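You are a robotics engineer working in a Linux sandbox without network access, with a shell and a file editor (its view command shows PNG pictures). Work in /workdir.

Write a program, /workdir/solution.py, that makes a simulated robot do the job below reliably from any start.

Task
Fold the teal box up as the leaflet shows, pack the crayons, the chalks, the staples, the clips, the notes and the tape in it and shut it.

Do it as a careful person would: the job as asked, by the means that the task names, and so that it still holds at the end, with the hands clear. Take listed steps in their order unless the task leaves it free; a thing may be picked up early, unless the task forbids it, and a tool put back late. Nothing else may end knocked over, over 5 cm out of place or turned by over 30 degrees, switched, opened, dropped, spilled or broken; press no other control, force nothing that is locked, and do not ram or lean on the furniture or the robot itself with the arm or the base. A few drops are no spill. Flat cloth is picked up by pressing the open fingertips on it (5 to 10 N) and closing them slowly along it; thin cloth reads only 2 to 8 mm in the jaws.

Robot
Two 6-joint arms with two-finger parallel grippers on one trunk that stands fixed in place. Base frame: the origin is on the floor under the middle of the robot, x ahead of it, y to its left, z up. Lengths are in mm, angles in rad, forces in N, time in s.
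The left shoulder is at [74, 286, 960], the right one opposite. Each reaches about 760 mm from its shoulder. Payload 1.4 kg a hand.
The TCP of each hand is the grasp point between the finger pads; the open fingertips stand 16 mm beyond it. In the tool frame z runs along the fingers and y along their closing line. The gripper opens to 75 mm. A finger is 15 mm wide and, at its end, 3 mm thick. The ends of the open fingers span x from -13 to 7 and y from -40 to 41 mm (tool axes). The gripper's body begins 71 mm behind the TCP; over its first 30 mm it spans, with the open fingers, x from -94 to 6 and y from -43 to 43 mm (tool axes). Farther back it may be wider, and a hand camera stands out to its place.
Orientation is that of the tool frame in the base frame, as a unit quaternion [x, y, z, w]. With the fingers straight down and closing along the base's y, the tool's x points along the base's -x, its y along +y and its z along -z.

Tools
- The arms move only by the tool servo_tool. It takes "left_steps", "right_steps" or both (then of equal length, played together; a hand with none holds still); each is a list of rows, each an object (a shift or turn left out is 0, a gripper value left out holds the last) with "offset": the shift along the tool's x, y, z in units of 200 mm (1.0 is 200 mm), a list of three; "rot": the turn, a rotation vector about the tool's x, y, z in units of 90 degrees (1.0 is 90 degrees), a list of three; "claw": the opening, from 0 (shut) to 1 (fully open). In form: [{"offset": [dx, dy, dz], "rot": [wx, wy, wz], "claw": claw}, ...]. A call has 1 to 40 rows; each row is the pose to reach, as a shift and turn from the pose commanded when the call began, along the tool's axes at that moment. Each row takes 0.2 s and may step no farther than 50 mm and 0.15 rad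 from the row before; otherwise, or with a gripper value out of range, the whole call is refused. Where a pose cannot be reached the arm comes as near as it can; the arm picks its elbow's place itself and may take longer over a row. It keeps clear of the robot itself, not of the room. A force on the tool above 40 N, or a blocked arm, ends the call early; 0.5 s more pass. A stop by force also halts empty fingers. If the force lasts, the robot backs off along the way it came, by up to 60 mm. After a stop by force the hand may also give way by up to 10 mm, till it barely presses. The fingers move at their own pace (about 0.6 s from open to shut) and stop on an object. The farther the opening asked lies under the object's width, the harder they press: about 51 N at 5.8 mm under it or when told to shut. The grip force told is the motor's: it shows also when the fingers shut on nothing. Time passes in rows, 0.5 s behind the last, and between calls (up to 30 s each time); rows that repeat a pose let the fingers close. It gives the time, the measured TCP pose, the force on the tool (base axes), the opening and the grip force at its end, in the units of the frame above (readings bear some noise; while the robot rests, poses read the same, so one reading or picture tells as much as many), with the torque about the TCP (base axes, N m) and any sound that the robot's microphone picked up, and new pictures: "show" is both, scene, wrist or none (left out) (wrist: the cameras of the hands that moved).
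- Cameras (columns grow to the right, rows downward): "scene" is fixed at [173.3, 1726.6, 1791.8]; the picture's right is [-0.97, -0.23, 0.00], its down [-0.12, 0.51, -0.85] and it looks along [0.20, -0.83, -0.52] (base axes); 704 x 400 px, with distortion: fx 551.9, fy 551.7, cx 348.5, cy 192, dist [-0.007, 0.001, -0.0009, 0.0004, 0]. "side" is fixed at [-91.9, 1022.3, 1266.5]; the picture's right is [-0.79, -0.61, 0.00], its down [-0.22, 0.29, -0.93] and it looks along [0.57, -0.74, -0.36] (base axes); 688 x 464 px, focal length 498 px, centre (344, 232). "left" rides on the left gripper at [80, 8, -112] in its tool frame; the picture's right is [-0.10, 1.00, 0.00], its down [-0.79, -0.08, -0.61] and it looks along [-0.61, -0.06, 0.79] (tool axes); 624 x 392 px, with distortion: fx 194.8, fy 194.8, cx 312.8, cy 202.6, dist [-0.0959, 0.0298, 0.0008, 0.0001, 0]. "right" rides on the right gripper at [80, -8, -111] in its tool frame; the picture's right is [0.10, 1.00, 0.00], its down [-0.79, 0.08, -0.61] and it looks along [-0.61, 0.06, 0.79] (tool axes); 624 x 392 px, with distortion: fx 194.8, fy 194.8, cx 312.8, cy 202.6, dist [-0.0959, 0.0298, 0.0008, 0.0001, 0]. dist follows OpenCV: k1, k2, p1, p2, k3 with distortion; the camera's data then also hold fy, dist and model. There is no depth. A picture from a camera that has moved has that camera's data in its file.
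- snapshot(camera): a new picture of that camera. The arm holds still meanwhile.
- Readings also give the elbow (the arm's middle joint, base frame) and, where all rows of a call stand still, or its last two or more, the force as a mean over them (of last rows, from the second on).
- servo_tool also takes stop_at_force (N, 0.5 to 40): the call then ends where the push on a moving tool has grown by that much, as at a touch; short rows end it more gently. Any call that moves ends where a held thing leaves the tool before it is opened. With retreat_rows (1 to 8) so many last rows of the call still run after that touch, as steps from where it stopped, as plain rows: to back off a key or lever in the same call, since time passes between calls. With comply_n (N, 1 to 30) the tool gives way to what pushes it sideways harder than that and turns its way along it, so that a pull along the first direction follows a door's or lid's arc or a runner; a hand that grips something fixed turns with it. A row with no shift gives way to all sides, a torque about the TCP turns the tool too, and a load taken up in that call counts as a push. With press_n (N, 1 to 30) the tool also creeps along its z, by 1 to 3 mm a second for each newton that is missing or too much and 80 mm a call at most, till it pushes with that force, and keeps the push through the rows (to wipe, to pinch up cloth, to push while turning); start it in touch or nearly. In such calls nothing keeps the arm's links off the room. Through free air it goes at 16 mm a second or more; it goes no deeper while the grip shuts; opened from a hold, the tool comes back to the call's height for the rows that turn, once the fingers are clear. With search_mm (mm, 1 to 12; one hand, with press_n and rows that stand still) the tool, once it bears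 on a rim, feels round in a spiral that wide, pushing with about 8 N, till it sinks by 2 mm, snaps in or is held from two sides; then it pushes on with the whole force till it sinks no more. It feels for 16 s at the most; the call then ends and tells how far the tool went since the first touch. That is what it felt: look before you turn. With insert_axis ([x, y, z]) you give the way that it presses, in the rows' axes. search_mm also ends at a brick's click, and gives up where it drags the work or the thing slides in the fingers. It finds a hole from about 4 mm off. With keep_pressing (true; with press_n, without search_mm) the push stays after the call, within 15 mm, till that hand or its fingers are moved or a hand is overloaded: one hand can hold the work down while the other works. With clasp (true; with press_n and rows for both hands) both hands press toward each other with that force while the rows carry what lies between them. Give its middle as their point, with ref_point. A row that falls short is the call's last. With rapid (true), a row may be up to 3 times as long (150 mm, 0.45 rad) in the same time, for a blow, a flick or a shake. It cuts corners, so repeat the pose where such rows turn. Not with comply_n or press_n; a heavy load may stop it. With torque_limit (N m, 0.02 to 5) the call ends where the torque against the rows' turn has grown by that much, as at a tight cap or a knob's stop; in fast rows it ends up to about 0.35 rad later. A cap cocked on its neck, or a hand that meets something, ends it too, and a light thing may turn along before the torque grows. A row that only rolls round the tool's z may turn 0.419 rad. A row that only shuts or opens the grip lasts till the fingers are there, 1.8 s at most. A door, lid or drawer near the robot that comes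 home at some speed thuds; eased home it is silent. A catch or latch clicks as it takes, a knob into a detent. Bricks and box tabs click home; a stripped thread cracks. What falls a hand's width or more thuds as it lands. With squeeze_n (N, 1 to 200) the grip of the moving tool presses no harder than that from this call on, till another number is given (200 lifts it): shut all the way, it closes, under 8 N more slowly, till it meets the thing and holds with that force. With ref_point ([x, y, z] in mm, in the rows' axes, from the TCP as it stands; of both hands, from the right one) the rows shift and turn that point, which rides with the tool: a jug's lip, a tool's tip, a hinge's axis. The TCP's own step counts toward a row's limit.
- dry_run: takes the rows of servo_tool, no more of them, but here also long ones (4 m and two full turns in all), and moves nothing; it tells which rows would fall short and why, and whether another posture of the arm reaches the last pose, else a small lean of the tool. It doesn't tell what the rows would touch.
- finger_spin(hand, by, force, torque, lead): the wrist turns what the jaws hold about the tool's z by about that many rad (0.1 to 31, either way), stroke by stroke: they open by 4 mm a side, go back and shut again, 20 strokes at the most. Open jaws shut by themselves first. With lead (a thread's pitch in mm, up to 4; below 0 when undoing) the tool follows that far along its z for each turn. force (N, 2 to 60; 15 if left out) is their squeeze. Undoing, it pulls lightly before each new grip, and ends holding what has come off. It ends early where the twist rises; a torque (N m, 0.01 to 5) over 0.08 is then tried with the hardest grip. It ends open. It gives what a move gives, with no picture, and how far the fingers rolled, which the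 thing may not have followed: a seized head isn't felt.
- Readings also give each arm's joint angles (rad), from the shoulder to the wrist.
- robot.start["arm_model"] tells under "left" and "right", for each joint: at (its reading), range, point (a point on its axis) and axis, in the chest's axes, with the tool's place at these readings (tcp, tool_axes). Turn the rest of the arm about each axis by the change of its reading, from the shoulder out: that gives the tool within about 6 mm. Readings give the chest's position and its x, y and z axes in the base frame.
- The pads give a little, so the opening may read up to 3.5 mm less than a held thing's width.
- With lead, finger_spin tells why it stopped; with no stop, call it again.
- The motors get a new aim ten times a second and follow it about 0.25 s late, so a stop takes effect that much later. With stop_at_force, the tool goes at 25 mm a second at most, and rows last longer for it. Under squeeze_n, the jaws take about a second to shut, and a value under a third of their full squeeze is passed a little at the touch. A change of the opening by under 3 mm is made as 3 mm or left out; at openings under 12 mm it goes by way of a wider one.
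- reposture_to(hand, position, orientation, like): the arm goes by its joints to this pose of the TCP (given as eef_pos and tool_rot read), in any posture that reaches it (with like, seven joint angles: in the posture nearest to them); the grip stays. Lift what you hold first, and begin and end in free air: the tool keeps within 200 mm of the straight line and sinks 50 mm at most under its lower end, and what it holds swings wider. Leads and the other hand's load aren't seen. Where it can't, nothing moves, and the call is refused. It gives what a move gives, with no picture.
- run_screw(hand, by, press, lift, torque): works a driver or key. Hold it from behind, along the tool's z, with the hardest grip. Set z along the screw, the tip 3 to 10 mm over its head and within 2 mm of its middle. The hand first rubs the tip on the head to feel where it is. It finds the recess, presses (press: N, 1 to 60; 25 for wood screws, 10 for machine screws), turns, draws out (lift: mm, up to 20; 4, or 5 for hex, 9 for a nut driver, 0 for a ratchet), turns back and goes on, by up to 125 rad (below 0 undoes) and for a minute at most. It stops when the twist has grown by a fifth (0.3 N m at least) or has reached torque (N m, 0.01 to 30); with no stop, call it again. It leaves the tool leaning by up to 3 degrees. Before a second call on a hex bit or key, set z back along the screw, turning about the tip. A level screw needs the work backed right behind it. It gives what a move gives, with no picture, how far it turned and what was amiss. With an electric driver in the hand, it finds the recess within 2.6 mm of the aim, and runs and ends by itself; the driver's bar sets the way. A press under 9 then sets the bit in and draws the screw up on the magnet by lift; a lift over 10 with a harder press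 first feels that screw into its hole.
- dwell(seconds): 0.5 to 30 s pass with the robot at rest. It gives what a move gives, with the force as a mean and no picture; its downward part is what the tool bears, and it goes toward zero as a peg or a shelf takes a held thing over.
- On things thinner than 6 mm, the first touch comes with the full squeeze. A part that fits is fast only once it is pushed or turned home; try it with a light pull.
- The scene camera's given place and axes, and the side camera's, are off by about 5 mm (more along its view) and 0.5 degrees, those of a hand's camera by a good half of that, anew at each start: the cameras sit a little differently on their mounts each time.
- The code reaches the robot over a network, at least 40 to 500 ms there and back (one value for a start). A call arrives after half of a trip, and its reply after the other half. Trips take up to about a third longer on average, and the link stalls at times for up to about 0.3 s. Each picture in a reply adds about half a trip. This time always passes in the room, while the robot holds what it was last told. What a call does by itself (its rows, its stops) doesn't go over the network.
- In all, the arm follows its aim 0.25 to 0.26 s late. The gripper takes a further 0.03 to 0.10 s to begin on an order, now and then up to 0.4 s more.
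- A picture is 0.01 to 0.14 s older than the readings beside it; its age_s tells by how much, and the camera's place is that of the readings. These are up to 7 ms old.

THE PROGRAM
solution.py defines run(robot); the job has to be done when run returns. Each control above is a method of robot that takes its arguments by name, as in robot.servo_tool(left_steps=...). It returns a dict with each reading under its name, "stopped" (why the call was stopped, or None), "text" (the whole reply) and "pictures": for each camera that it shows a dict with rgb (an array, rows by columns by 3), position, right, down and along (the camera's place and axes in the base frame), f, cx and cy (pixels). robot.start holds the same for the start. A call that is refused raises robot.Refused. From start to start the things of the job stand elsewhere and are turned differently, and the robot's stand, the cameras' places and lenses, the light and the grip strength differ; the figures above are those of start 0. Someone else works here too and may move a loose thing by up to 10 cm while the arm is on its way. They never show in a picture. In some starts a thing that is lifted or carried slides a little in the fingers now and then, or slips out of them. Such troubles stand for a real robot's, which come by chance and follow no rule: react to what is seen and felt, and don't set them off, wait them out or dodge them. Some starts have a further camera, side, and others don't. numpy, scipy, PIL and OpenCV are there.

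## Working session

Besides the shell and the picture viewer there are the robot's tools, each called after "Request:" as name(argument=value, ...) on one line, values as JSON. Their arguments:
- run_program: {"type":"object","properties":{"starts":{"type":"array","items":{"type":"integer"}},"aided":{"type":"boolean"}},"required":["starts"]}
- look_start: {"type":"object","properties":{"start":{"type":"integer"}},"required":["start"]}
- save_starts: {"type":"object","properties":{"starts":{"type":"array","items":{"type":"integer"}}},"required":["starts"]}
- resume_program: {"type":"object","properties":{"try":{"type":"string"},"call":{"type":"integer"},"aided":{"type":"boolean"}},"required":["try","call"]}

Start 0 reads:
time_s: 0.0
left_eef_pos: [269.2, 41.2, 953.3]
left_tool_rot: [0.003, 1.0, -0.004, 0.0]
left_wrist_force: [-0.1, 0.5, 0.7]
left_torque: [0.02, -0.01, -0.02]
left_opening: 75.1
left_gripper_force: 0.1
left_joint angles: [0.794, 0.344, 0.0, 1.525, 1.265, 1.564, 0.789]
left_elbow: [136.1, 221.9, 1208.9]
right_eef_pos: [219.9, -505.9, 1017.7]
right_tool_rot: [0.002, 1.0, -0.007, -0.001]
right_wrist_force: [0.5, -0.4, 0.3]
right_torque: [0.0, 0.05, 0.0]
right_opening: 75.1
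right_gripper_force: 0.1
right_joint angles: [-0.785, 0.068, 0.0, 1.606, 1.459, 1.581, -0.78]
right_elbow: [87.1, -327.0, 1222.9]
chest position: [0.1, -0.1, 960.1]
chest axes: [[1.0, 0.0, 0.0], [0.0, 1.0, 0.0], [0.0, 0.0, 1.0]]
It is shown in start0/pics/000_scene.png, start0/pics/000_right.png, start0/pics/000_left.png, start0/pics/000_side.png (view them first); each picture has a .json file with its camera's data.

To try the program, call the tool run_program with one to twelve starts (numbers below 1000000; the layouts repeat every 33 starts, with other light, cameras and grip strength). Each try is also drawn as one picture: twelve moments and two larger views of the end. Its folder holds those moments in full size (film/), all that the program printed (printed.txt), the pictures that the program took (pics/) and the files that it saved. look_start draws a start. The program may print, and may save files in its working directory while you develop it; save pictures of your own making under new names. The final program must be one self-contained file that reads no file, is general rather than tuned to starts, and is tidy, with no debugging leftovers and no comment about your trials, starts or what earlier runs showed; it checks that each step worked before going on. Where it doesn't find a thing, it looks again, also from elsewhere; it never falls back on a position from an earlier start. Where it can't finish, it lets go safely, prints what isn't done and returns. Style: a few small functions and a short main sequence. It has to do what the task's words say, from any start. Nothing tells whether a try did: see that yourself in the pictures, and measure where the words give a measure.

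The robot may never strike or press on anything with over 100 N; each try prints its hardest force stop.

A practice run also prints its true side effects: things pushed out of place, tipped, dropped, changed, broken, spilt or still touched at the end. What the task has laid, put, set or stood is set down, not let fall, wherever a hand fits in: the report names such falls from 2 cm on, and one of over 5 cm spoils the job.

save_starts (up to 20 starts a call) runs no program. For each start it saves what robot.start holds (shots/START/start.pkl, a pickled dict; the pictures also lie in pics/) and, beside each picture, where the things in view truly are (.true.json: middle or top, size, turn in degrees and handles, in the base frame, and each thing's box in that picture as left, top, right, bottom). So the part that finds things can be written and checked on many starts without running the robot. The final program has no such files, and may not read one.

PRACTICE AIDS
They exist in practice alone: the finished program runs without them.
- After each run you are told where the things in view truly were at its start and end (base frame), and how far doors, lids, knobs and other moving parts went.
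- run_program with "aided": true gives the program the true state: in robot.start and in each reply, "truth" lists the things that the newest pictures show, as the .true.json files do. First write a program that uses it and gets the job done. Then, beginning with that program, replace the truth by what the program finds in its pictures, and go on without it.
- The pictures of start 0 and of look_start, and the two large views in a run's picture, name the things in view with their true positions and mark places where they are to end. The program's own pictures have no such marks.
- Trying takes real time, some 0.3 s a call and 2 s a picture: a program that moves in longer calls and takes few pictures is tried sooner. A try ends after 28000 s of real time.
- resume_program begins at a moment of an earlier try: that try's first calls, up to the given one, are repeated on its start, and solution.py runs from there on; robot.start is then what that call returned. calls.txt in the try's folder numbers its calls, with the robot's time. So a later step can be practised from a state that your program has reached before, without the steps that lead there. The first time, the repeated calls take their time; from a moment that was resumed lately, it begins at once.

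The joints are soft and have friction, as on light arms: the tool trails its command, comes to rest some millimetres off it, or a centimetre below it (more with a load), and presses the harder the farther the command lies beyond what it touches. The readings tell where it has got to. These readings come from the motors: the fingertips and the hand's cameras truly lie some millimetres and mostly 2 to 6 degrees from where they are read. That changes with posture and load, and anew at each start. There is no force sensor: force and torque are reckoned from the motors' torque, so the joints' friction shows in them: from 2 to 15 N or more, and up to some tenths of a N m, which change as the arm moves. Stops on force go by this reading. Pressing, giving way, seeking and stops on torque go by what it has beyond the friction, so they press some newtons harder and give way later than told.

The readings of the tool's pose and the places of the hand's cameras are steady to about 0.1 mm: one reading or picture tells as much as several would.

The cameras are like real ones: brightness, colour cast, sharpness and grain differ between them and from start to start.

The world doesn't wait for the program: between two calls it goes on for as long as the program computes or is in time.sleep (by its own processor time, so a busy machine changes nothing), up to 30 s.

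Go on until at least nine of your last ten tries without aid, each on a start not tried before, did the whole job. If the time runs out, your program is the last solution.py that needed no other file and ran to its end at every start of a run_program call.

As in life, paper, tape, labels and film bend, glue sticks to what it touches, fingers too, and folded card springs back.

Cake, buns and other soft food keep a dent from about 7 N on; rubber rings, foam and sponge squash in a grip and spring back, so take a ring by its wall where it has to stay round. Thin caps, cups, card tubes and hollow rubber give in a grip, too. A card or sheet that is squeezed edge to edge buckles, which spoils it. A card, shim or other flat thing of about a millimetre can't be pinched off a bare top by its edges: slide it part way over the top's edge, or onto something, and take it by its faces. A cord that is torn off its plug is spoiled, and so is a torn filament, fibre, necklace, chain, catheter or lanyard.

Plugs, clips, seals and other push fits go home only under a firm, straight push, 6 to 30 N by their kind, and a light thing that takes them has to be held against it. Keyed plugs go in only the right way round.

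```bash
cd /workdir; ls -laR . | head -60; nproc; free -g; python3 -V
```

```text
.:
total 16
drwxr-xr-x  4 agent agent 4096 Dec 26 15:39 .
drwxr-xr-x 22 root  root  4096 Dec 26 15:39 ..
drwxr-xr-x  2 agent agent 4096 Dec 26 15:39 pics
drwxr-xr-x  3 agent agent 4096 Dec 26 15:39 start0

./pics:
total 8
drwxr-xr-x 2 agent agent 4096 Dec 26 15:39 .
drwxr-xr-x 4 agent agent 4096 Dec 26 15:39 ..

./start0:
total 12
drwxr-xr-x 3 agent agent 4096 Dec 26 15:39 .
drwxr-xr-x 4 agent agent 4096 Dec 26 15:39 ..
drwxr-xr-x 2 agent agent 4096 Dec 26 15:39 pics

./start0/pics:
total 1420
drwxr-xr-x 2 agent agent   4096 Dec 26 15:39 .
drwxr-xr-x 3 agent agent   4096 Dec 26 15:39 ..
-rw-r--r-- 1 agent agent    273 Jan  1  1970 000_left.json
-rw-r--r-- 1 agent agent 263748 Jan  1  1970 000_left.png
-rw-r--r-- 1 agent agent    276 Jan  1  1970 000_right.json
-rw-r--r-- 1 agent agent 343138 Jan  1  1970 000_right.png
-rw-r--r-- 1 agent agent    274 Jan  1  1970 000_scene.json
-rw-r--r-- 1 agent agent 362091 Jan  1  1970 000_scene.png
-rw-r--r-- 1 agent agent    196 Jan  1  1970 000_side.json
-rw-r--r-- 1 agent agent 452111 Jan  1  1970 000_side.png
2
               total        used        free      shared  buff/cache   available
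Mem:               3           0           3           0           0           3
Swap:              0           0           0
Python 3.13.15
```

View /workdir/start0/pics/000_scene.png

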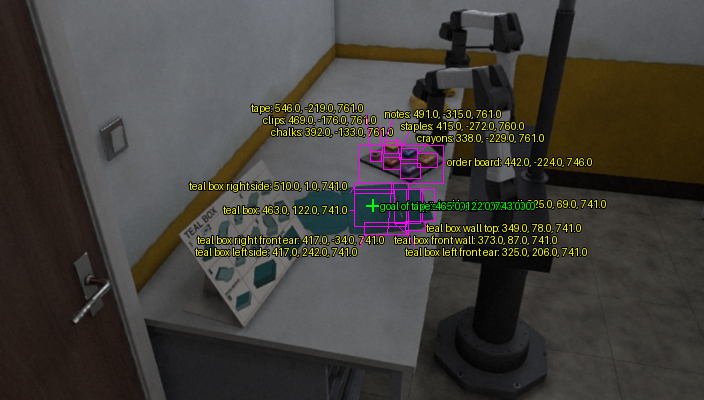

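View /workdir/start0/pics/000_side.png

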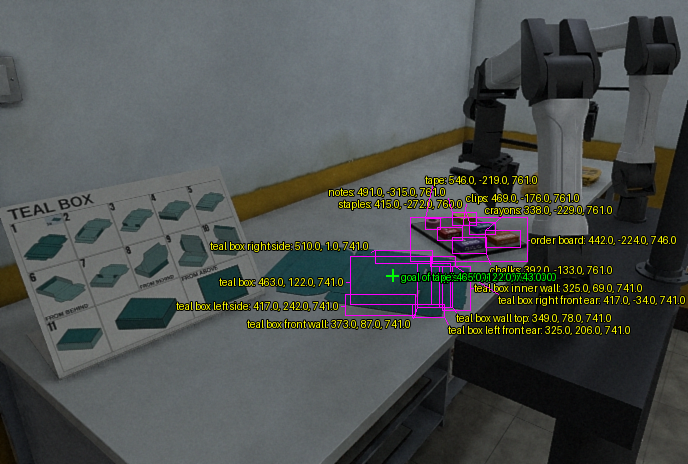

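View /workdir/start0/pics/000_left.png

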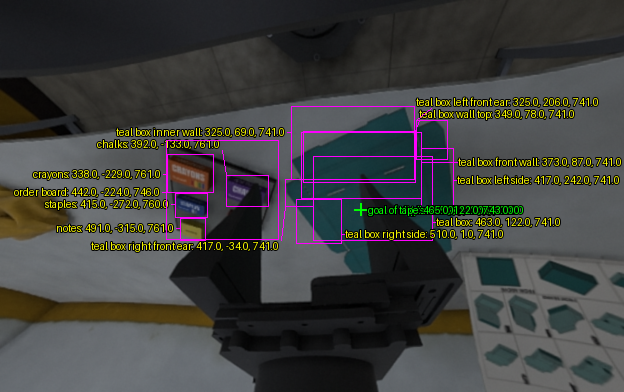

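View /workdir/start0/pics/000_right.png

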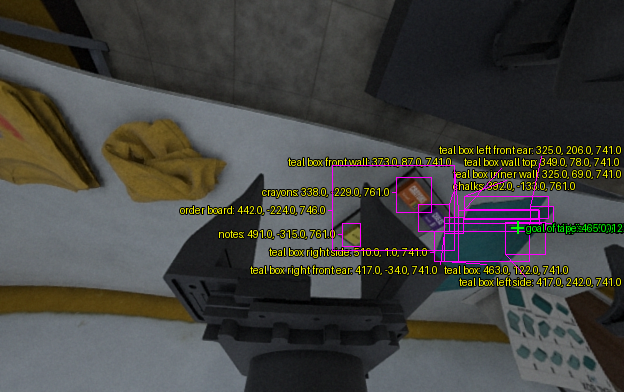

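Request:
save_starts(starts=[0,1,2,3,4,5,6,7,8,9,10,11,12,13,14,15,16,17,18,19])

```text
shots/0: start.pkl, pics/000_scene.true.json, pics/000_right.true.json, pics/000_left.true.json, pics/000_side.true.json
shots/1: start.pkl, pics/000_scene.true.json, pics/000_right.true.json, pics/000_left.true.json, pics/000_side.true.json
shots/2: start.pkl, pics/000_scene.true.json, pics/000_right.true.json, pics/000_left.true.json, pics/000_side.true.json
shots/3: start.pkl, pics/000_scene.true.json, pics/000_right.true.json, pics/000_left.true.json, pics/000_side.true.json
shots/4: start.pkl, pics/000_scene.true.json, pics/000_right.true.json, pics/000_left.true.json, pics/000_side.true.json
shots/5: start.pkl, pics/000_scene.true.json, pics/000_right.true.json, pics/000_left.true.json, pics/000_side.true.json
shots/6: start.pkl, pics/000_scene.true.json, pics/000_right.true.json, pics/000_left.true.json, pics/000_side.true.json
shots/7: start.pkl, pics/000_scene.true.json, pics/000_right.true.json, pics/000_left.true.json, pics/000_side.true.json
shots/8: start.pkl, pics/000_scene.true.json, pics/000_right.true.json, pics/000_left.true.json, pics/000_side.true.json
shots/9: start.pkl, pics/000_scene.true.json, pics/000_right.true.json, pics/000_left.true.json, pics/000_side.true.json
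shots/10: start.pkl, pics/000_scene.true.json, pics/000_right.true.json, pics/000_left.true.json, pics/000_side.true.json
shots/11: start.pkl, pics/000_scene.true.json, pics/000_right.true.json, pics/000_left.true.json, pics/000_side.true.json
shots/12: start.pkl, pics/000_scene.true.json, pics/000_right.true.json, pics/000_left.true.json, pics/000_side.true.json
shots/13: start.pkl, pics/000_scene.true.json, pics/000_right.true.json, pics/000_left.true.json, pics/000_side.true.json
shots/14: start.pkl, pics/000_scene.true.json, pics/000_right.true.json, pics/000_left.true.json, pics/000_side.true.json
shots/15: start.pkl, pics/000_scene.true.json, pics/000_right.true.json, pics/000_left.true.json, pics/000_side.true.json
shots/16: start.pkl, pics/000_scene.true.json, pics/000_right.true.json, pics/000_left.true.json, pics/000_side.true.json
shots/17: start.pkl, pics/000_scene.true.json, pics/000_right.true.json, pics/000_left.true.json, pics/000_side.true.json
shots/18: start.pkl, pics/000_scene.true.json, pics/000_right.true.json, pics/000_left.true.json, pics/000_side.true.json
shots/19: start.pkl, pics/000_scene.true.json, pics/000_right.true.json, pics/000_left.true.json, pics/000_side.true.json
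```

```bash
cd /workdir; cat start0/pics/*.json; pip list 2>/dev/null
```

```text
{"position": [187.7, 49.7, 1064.4], "right": [0.102, 0.9947, -0.0091], "down": [0.7875, -0.0752, 0.6116], "along": [0.6078, -0.0695, -0.791], "f": 194.8, "cx": 312.8, "cy": 202.6, "fy": 194.8, "dist": [-0.0959, 0.0298, 0.0008, 0.0001, 0], "model": "radial", "age_s": 0.047}{"position": [139.8, -512.0, 1129.2], "right": [-0.0937, 0.9955, -0.0142], "down": [0.7884, 0.0829, 0.6095], "along": [0.6079, 0.0459, -0.7927], "f": 194.8, "cx": 312.8, "cy": 202.6, "fy": 194.8, "dist": [-0.0959, 0.0298, 0.0008, 0.0001, 0], "model": "radial", "age_s": 0.035}{"position": [173.3, 1726.6, 1791.8], "right": [-0.9736, -0.2282, 0.0], "down": [-0.1186, 0.5061, -0.8543], "along": [0.195, -0.8317, -0.5198], "f": 551.9, "cx": 348.5, "cy": 192.0, "fy": 551.7, "dist": [-0.007, 0.001, -0.0009, 0.0004, 0], "model": "radial", "age_s": 0.048}{"position": [-91.9, 1022.3, 1266.5], "right": [-0.7893, -0.614, 0.0], "down": [-0.2234, 0.2872, -0.9315], "along": [0.5719, -0.7353, -0.3638], "f": 498.2, "cx": 344.0, "cy": 232.0, "age_s": 0.03}
```

Request:
save_starts(starts=[20,21,22,23,24,25,26,27,28,29,30,31,32,33,34,35,36,37,38,39])

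```text
shots/20: start.pkl, pics/000_scene.true.json, pics/000_right.true.json, pics/000_left.true.json, pics/000_side.true.json
shots/21: start.pkl, pics/000_scene.true.json, pics/000_right.true.json, pics/000_left.true.json, pics/000_side.true.json
shots/22: start.pkl, pics/000_scene.true.json, pics/000_right.true.json, pics/000_left.true.json, pics/000_side.true.json
shots/23: start.pkl, pics/000_scene.true.json, pics/000_right.true.json, pics/000_left.true.json, pics/000_side.true.json
shots/24: start.pkl, pics/000_scene.true.json, pics/000_right.true.json, pics/000_left.true.json, pics/000_side.true.json
shots/25: start.pkl, pics/000_scene.true.json, pics/000_right.true.json, pics/000_left.true.json, pics/000_side.true.json
shots/26: start.pkl, pics/000_scene.true.json, pics/000_right.true.json, pics/000_left.true.json, pics/000_side.true.json
shots/27: start.pkl, pics/000_scene.true.json, pics/000_right.true.json, pics/000_left.true.json, pics/000_side.true.json
shots/28: start.pkl, pics/000_scene.true.json, pics/000_right.true.json, pics/000_left.true.json, pics/000_side.true.json
shots/29: start.pkl, pics/000_scene.true.json, pics/000_right.true.json, pics/000_left.true.json, pics/000_side.true.json
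shots/30: start.pkl, pics/000_scene.true.json, pics/000_right.true.json, pics/000_left.true.json, pics/000_side.true.json
shots/31: start.pkl, pics/000_scene.true.json, pics/000_right.true.json, pics/000_left.true.json, pics/000_side.true.json
shots/32: start.pkl, pics/000_scene.true.json, pics/000_right.true.json, pics/000_left.true.json, pics/000_side.true.json
shots/33: start.pkl, pics/000_scene.true.json, pics/000_right.true.json, pics/000_left.true.json, pics/000_side.true.json
shots/34: start.pkl, pics/000_scene.true.json, pics/000_right.true.json, pics/000_left.true.json, pics/000_side.true.json
shots/35: start.pkl, pics/000_scene.true.json, pics/000_right.true.json, pics/000_left.true.json, pics/000_side.true.json
shots/36: start.pkl, pics/000_scene.true.json, pics/000_right.true.json, pics/000_left.true.json, pics/000_side.true.json
shots/37: start.pkl, pics/000_scene.true.json, pics/000_right.true.json, pics/000_left.true.json, pics/000_side.true.json
shots/38: start.pkl, pics/000_scene.true.json, pics/000_right.true.json, pics/000_left.true.json, pics/000_side.true.json
shots/39: start.pkl, pics/000_scene.true.json, pics/000_right.true.json, pics/000_left.true.json, pics/000_side.true.json
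```

```bash
cd /workdir; ls shots/0 shots/0/pics; cat shots/0/pics/000_scene.true.json; echo; python3 -c "
import pickle
d=pickle.load(open('shots/0/start.pkl','rb'))
for k,v in d.items():
    if k=='pictures':
        for c,p in v.items(): print(c,{a:(b if a!='rgb' else b.shape) for a,b in p.items()})
    else: print(k,':',v)
"; python3 -c "
import numpy, scipy, cv2, PIL; print(numpy.__version__, scipy.__version__, cv2.__version__, PIL.__version__)
import matplotlib"; which gcc g++; python3 -c "import mujoco"
```

```text
shots/0:
pics
start.pkl

shots/0/pics:
000_left.json
000_left.png
000_left.true.json
000_right.json
000_right.png
000_right.true.json
000_scene.json
000_scene.png
000_scene.true.json
000_side.json
000_side.png
000_side.true.json
{"time_s": 0.0, "things": [{"name": "teal box", "centre": [463.0, 122.0, 741.0], "size": [213.0, 148.0, 3.0], "yaw": -69.0, "tilt": 0, "foot_top_z": [740.0, 743.0], "box": [354, 189, 406, 226]}, {"name": "crayons", "centre": [338.0, -229.0, 761.0], "size": [75.0, 48.0, 18.0], "yaw": 61.0, "tilt": 0, "foot_top_z": [752.0, 770.0], "box": [417, 153, 437, 167]}, {"name": "teal box inside", "top": [465.0, 122.0, 743.0], "size": [186.0, 111.0], "yaw": -69.0}, {"name": "chalks", "centre": [392.0, -133.0, 761.0], "size": [75.0, 44.0, 18.0], "yaw": 61.0, "tilt": 0, "foot_top_z": [752.0, 770.0], "box": [400, 163, 420, 178]}, {"name": "staples", "centre": [415.0, -272.0, 760.0], "size": [62.0, 34.0, 17.0], "yaw": 61.0, "tilt": 0, "foot_top_z": [752.0, 769.0], "box": [401, 148, 417, 159]}, {"name": "clips", "centre": [469.0, -176.0, 761.0], "size": [56.0, 38.0, 18.0], "yaw": 61.0, "tilt": 0, "foot_top_z": [752.0, 770.0], "box": [383, 157, 400, 169]}, {"name": "notes", "centre": [491.0, -315.0, 761.0], "size": [50.0, 50.0, 18.0], "yaw": 61.0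, "tilt": 0, "foot_top_z": [752.0, 770.0], "box": [384, 141, 401, 153]}, {"name": "tape", "centre": [546.0, -219.0, 761.0], "size": [44.0, 42.0, 18.0], "yaw": 61.0, "tilt": 0, "foot_top_z": [752.0, 770.0], "box": [370, 151, 381, 161]}, {"name": "teal box inner wall", "centre": [325.0, 69.0, 741.0], "handles": [[312.0, 63.0, 741.0]], "moves": "turns", "axis": [-0.36, 0.93, 0.0], "pivot": [346.0, 76.0, 741.0], "now": 0.0, "shut_open": [90.0, 0.0], "box": [408, 189, 434, 221]}, {"name": "teal box wall top", "centre": [349.0, 78.0, 741.0], "moves": "turns", "axis": [-0.36, 0.93, 0.0], "pivot": [352.0, 79.0, 741.0], "now": -0.0, "shut_open": [90.0, 0.0], "box": [406, 189, 422, 221]}, {"name": "teal box front wall", "centre": [373.0, 87.0, 741.0], "moves": "turns", "axis": [-0.36, 0.93, 0.0], "pivot": [394.0, 95.0, 741.0], "now": -0.0, "shut_open": [90.0, 0.0], "box": [394, 189, 420, 223]}, {"name": "teal box right front ear", "centre": [417.0, -34.0, 741.0], "handles": [[395.0, -38.0, 741.0]], "moves": "turns", "axis": [-0.36, 0.93, 0.0], "pivot": [444.0, -25.0, 741.0], "now": -0.0, "shut_open": [90.0, 0.0], "box": [391, 183, 408, 189]}, {"name": "teal box left front ear", "centre": [325.0, 206.0, 741.0], "handles": [[307.0, 190.0, 741.0]], "moves": "turns", "axis": [-0.36, 0.93, 0.0], "pivot": [351.0, 217.0, 741.0], "now": -0.0, "shut_open": [90.0, 0.0], "box": [405, 221, 425, 230]}, {"name": "teal box right side", "centre": [510.0, 1.0, 741.0], "moves": "turns", "axis": [-0.93, -0.36, 0.0], "pivot": [502.0, 22.0, 741.0], "now": 0.0, "shut_open": [90.0, 0.0], "box": [354, 183, 393, 193]}, {"name": "teal box left side", "centre": [417.0, 242.0, 741.0], "moves": "turns", "axis": [0.93, 0.36, 0.0], "pivot": [425.0, 221.0, 741.0], "now": 0.0, "shut_open": [90.0, 0.0], "box": [364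, 222, 408, 234]}, {"name": "order board", "centre": [442.0, -224.0, 746.0], "size": [210.0, 260.0, 12.0], "yaw": 61.0, "tilt": 0, "foot_top_z": [740.0, 752.0], "box": [359, 145, 443, 183]}]}
stopped : None
text : time_s: 0.0
left_eef_pos: [269.2, 41.2, 953.3]
left_tool_rot: [0.003, 1.0, -0.004, 0.0]
left_wrist_force: [-0.1, 0.5, 0.7]
left_torque: [0.02, -0.01, -0.02]
left_opening: 75.1
left_gripper_force: 0.1
left_joint angles: [0.794, 0.344, 0.0, 1.525, 1.265, 1.564, 0.789]
left_elbow: [136.1, 221.9, 1208.9]
right_eef_pos: [219.9, -505.9, 1017.7]
right_tool_rot: [0.002, 1.0, -0.007, -0.001]
right_wrist_force: [0.5, -0.4, 0.3]
right_torque: [0.0, 0.05, 0.0]
right_opening: 75.1
right_gripper_force: 0.1
right_joint angles: [-0.785, 0.068, 0.0, 1.606, 1.459, 1.581, -0.78]
right_elbow: [87.1, -327.0, 1222.9]
chest position: [0.1, -0.1, 960.1]
chest axes: [[1.0, 0.0, 0.0], [0.0, 1.0, 0.0], [0.0, 0.0, 1.0]]
time_s : 0.0
left_eef_pos : [269.2, 41.2, 953.3]
left_tool_rot : [0.003, 1.0, -0.004, 0.0]
left_wrist_force : [-0.1, 0.5, 0.7]
left_torque : [0.02, -0.01, -0.02]
left_opening : 75.1
left_gripper_force : 0.1
left_joint angles : [0.794, 0.344, 0.0, 1.525, 1.265, 1.564, 0.789]
left_elbow : [136.1, 221.9, 1208.9]
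right_eef_pos : [219.9, -505.9, 1017.7]
right_tool_rot : [0.002, 1.0, -0.007, -0.001]
right_wrist_force : [0.5, -0.4, 0.3]
right_torque : [0.0, 0.05, 0.0]
right_opening : 75.1
right_gripper_force : 0.1
right_joint angles : [-0.785, 0.068, 0.0, 1.606, 1.459, 1.581, -0.78]
right_elbow : [87.1, -327.0, 1222.9]
chest position : [0.1, -0.1, 960.1]
chest axes : [[1.0, 0.0, 0.0], [0.0, 1.0, 0.0], [0.0, 0.0, 1.0]]
scene {'position': array([ 173.3, 1726.6, 1791.8]), 'right': array([-0.9736, -0.2282,  0.    ]), 'down': array([-0.1186,  0.5061, -0.8543]), 'along': array([ 0.195 , -0.8317, -0.5198]), 'f': 551.9, 'cx': 348.5, 'cy': 192.0, 'fy': 551.7, 'dist': array([-0.007 ,  0.001 , -0.0009,  0.0004,  0.    ]), 'model': 'radial', 'age_s': 0.048, 'rgb': (400, 704, 3)}
right {'position': array([ 139.8, -512. , 1129.2]), 'right': array([-0.0937,  0.9955, -0.0142]), 'down': array([0.7884, 0.0829, 0.6095]), 'along': array([ 0.6079,  0.0459, -0.7927]), 'f': 194.8, 'cx': 312.8, 'cy': 202.6, 'fy': 194.8, 'dist': array([-0.0959,  0.0298,  0.0008,  0.0001,  0.    ]), 'model': 'radial', 'age_s': 0.035, 'rgb': (392, 624, 3)}
left {'position': array([ 187.7,   49.7, 1064.4]), 'right': array([ 0.102 ,  0.9947, -0.0091]), 'down': array([ 0.7875, -0.0752,  0.6116]), 'along': array([ 0.6078, -0.0695, -0.791 ]), 'f': 194.8, 'cx': 312.8, 'cy': 202.6, 'fy': 194.8, 'dist': array([-0.0959,  0.0298,  0.0008,  0.0001,  0.    ]), 'model': 'radial', 'age_s': 0.047, 'rgb': (392, 624, 3)}
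side {'position': array([ -91.9, 1022.3, 1266.5]), 'right': array([-0.7893, -0.614 ,  0.    ]), 'down': array([-0.2234,  0.2872, -0.9315]), 'along': array([ 0.5719, -0.7353, -0.3638]), 'f': 498.2, 'cx': 344.0, 'cy': 232.0, 'age_s': 0.03, 'rgb': (464, 688, 3)}
arm_model : {'left': {'at': [0.79378, 0.34383, 0.0, 1.52629, 1.26606, 1.56451, 0.78871], 'range': [[-2.58309, 3.01942], [-1.53589, 2.05949], [0.0, 0.0], [0.03491, 3.05433], [-1.53589, 1.53589], [0.03491, 3.10669], [-2.05949, 2.05949]], 'point': [[60.0, 300.0, -40.9], [74.0, 285.7, 0.0], [74.0, 285.7, 0.0], [136.4, 222.3, 248.5], [313.0, 42.7, 233.6], [341.0, 14.3, 159.8], [313.2, 42.2, 124.3]], 'axis': [[0.0, 0.0, -1.0], [0.713, 0.7012, 0.0], [0.0, 0.0, 0.0], [0.713, 0.7012, 0.0], [0.713, 0.7012, 0.0], [0.7011, -0.713, 0.0054], [0.0007, 0.0082, 1.0]], 'slides': [False, False, False, False, False, False, False], 'tcp': [269.1, 41.3, -6.6], 'tool_axes': [[-1.0, 0.0051, 0.0006], [0.0051, 1.0, -0.0082], [-0.0007, -0.0082, -1.0]]}, 'right': {'at': [-0.78505, 0.06754, 0.0, 1.60588, 1.45927, 1.58144, -0.78086], 'range': [[-2.58309, 3.01942], [-1.53589, 2.05949], [0.0, 0.0], [0.03491, 3.05433], [-1.53589, 1.53589], [0.03491, 3.10669], [-2.05949, 2.05949]], 'point': [[60.0, -300.0, -40.9], [74.2, -314.1, 0.0], [74.2, -314.1, 0.0], [86.8, -326.7, 263.4], [263.5, -503.3, 298.0], [291.9, -531.7, 224.3], [263.9, -504.3, 188.7]], 'axis': [[0.0, 0.0, 1.0], [0.7069, 0.7073, 0.0], [0.0, 0.0, 0.0], [0.7069, 0.7073, 0.0], [0.7069, 0.7073, 0.0], [-0.7073, 0.7069, -0.0089], [-0.0013, -0.0138, -0.9999]], 'slides': [False, False, False, False, False, False, False], 'tcp': [219.7, -505.9, 57.8], 'tool_axes': [[-1.0, 0.0043, 0.0012], [0.0043, 0.9999, -0.0138], [-0.0013, -0.0138, -0.9999]]}}
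2.3.5 1.16.1 4.12.0 12.3.0Traceback (most recent call last):
  File "<string>", line 3, in <module>
    import matplotlib
ModuleNotFoundError: No module named 'matplotlib'
which: no gcc in (/usr/local/sbin:/usr/local/bin:/usr/sbin:/usr/bin:/sbin:/bin)
which: no g++ in (/usr/local/sbin:/usr/local/bin:/usr/sbin:/usr/bin:/sbin:/bin)
```

```bash
cd /workdir; mkdir -p v; cat > up.py <<'E'
import sys, cv2, numpy as np
# up.py in out x0 y0 x1 y1 scale [gain]
a=sys.argv
im=cv2.imread(a[1]); x0,y0,x1,y1=map(int,a[3:7]); s=float(a[7]); g=float(a[8]) if len(a)>8 else 1
im=cv2.resize(im[y0:y1,x0:x1],None,fx=s,fy=s,interpolation=cv2.INTER_CUBIC)
cv2.imwrite(a[2],np.clip(im*g,0,255).astype(np.uint8))
E
python3 up.py shots/0/pics/000_side.png v/a.png 0 150 290 390 4 1.8
python3 up.py shots/0/pics/000_left.png v/b.png 140 60 624 392 2.5 1.8
python3 - <<'E'
import json,pickle,numpy as np
for s in range(40):
    T={}
    for c in ['scene','side','left','right']:
        try:
            for t in json.load(open(f'shots/{s}/pics/000_{c}.true.json'))['things']: T[t['name']]=t
        except FileNotFoundError: pass
    d=pickle.load(open(f'shots/{s}/start.pkl','rb'))
    b=T['teal box'];o=T.get('order board')
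    print(s,list(d['pictures']),b['centre'],b['size'],b['yaw'],T['teal box inside']['size'],o['centre'],o['yaw'],o['size'], d['chest position'], len(T))
E
```

```text
0 ['scene', 'right', 'left', 'side'] [463.0, 122.0, 741.0] [213.0, 148.0, 3.0] -69.0 [186.0, 111.0] [442.0, -224.0, 746.0] 61.0 [210.0, 260.0, 12.0] [0.1, -0.1, 960.1] 16Traceback (most recent call last):
  File "<stdin>", line 10, in <module>
TypeError: 'NoneType' object is not subscriptable
```

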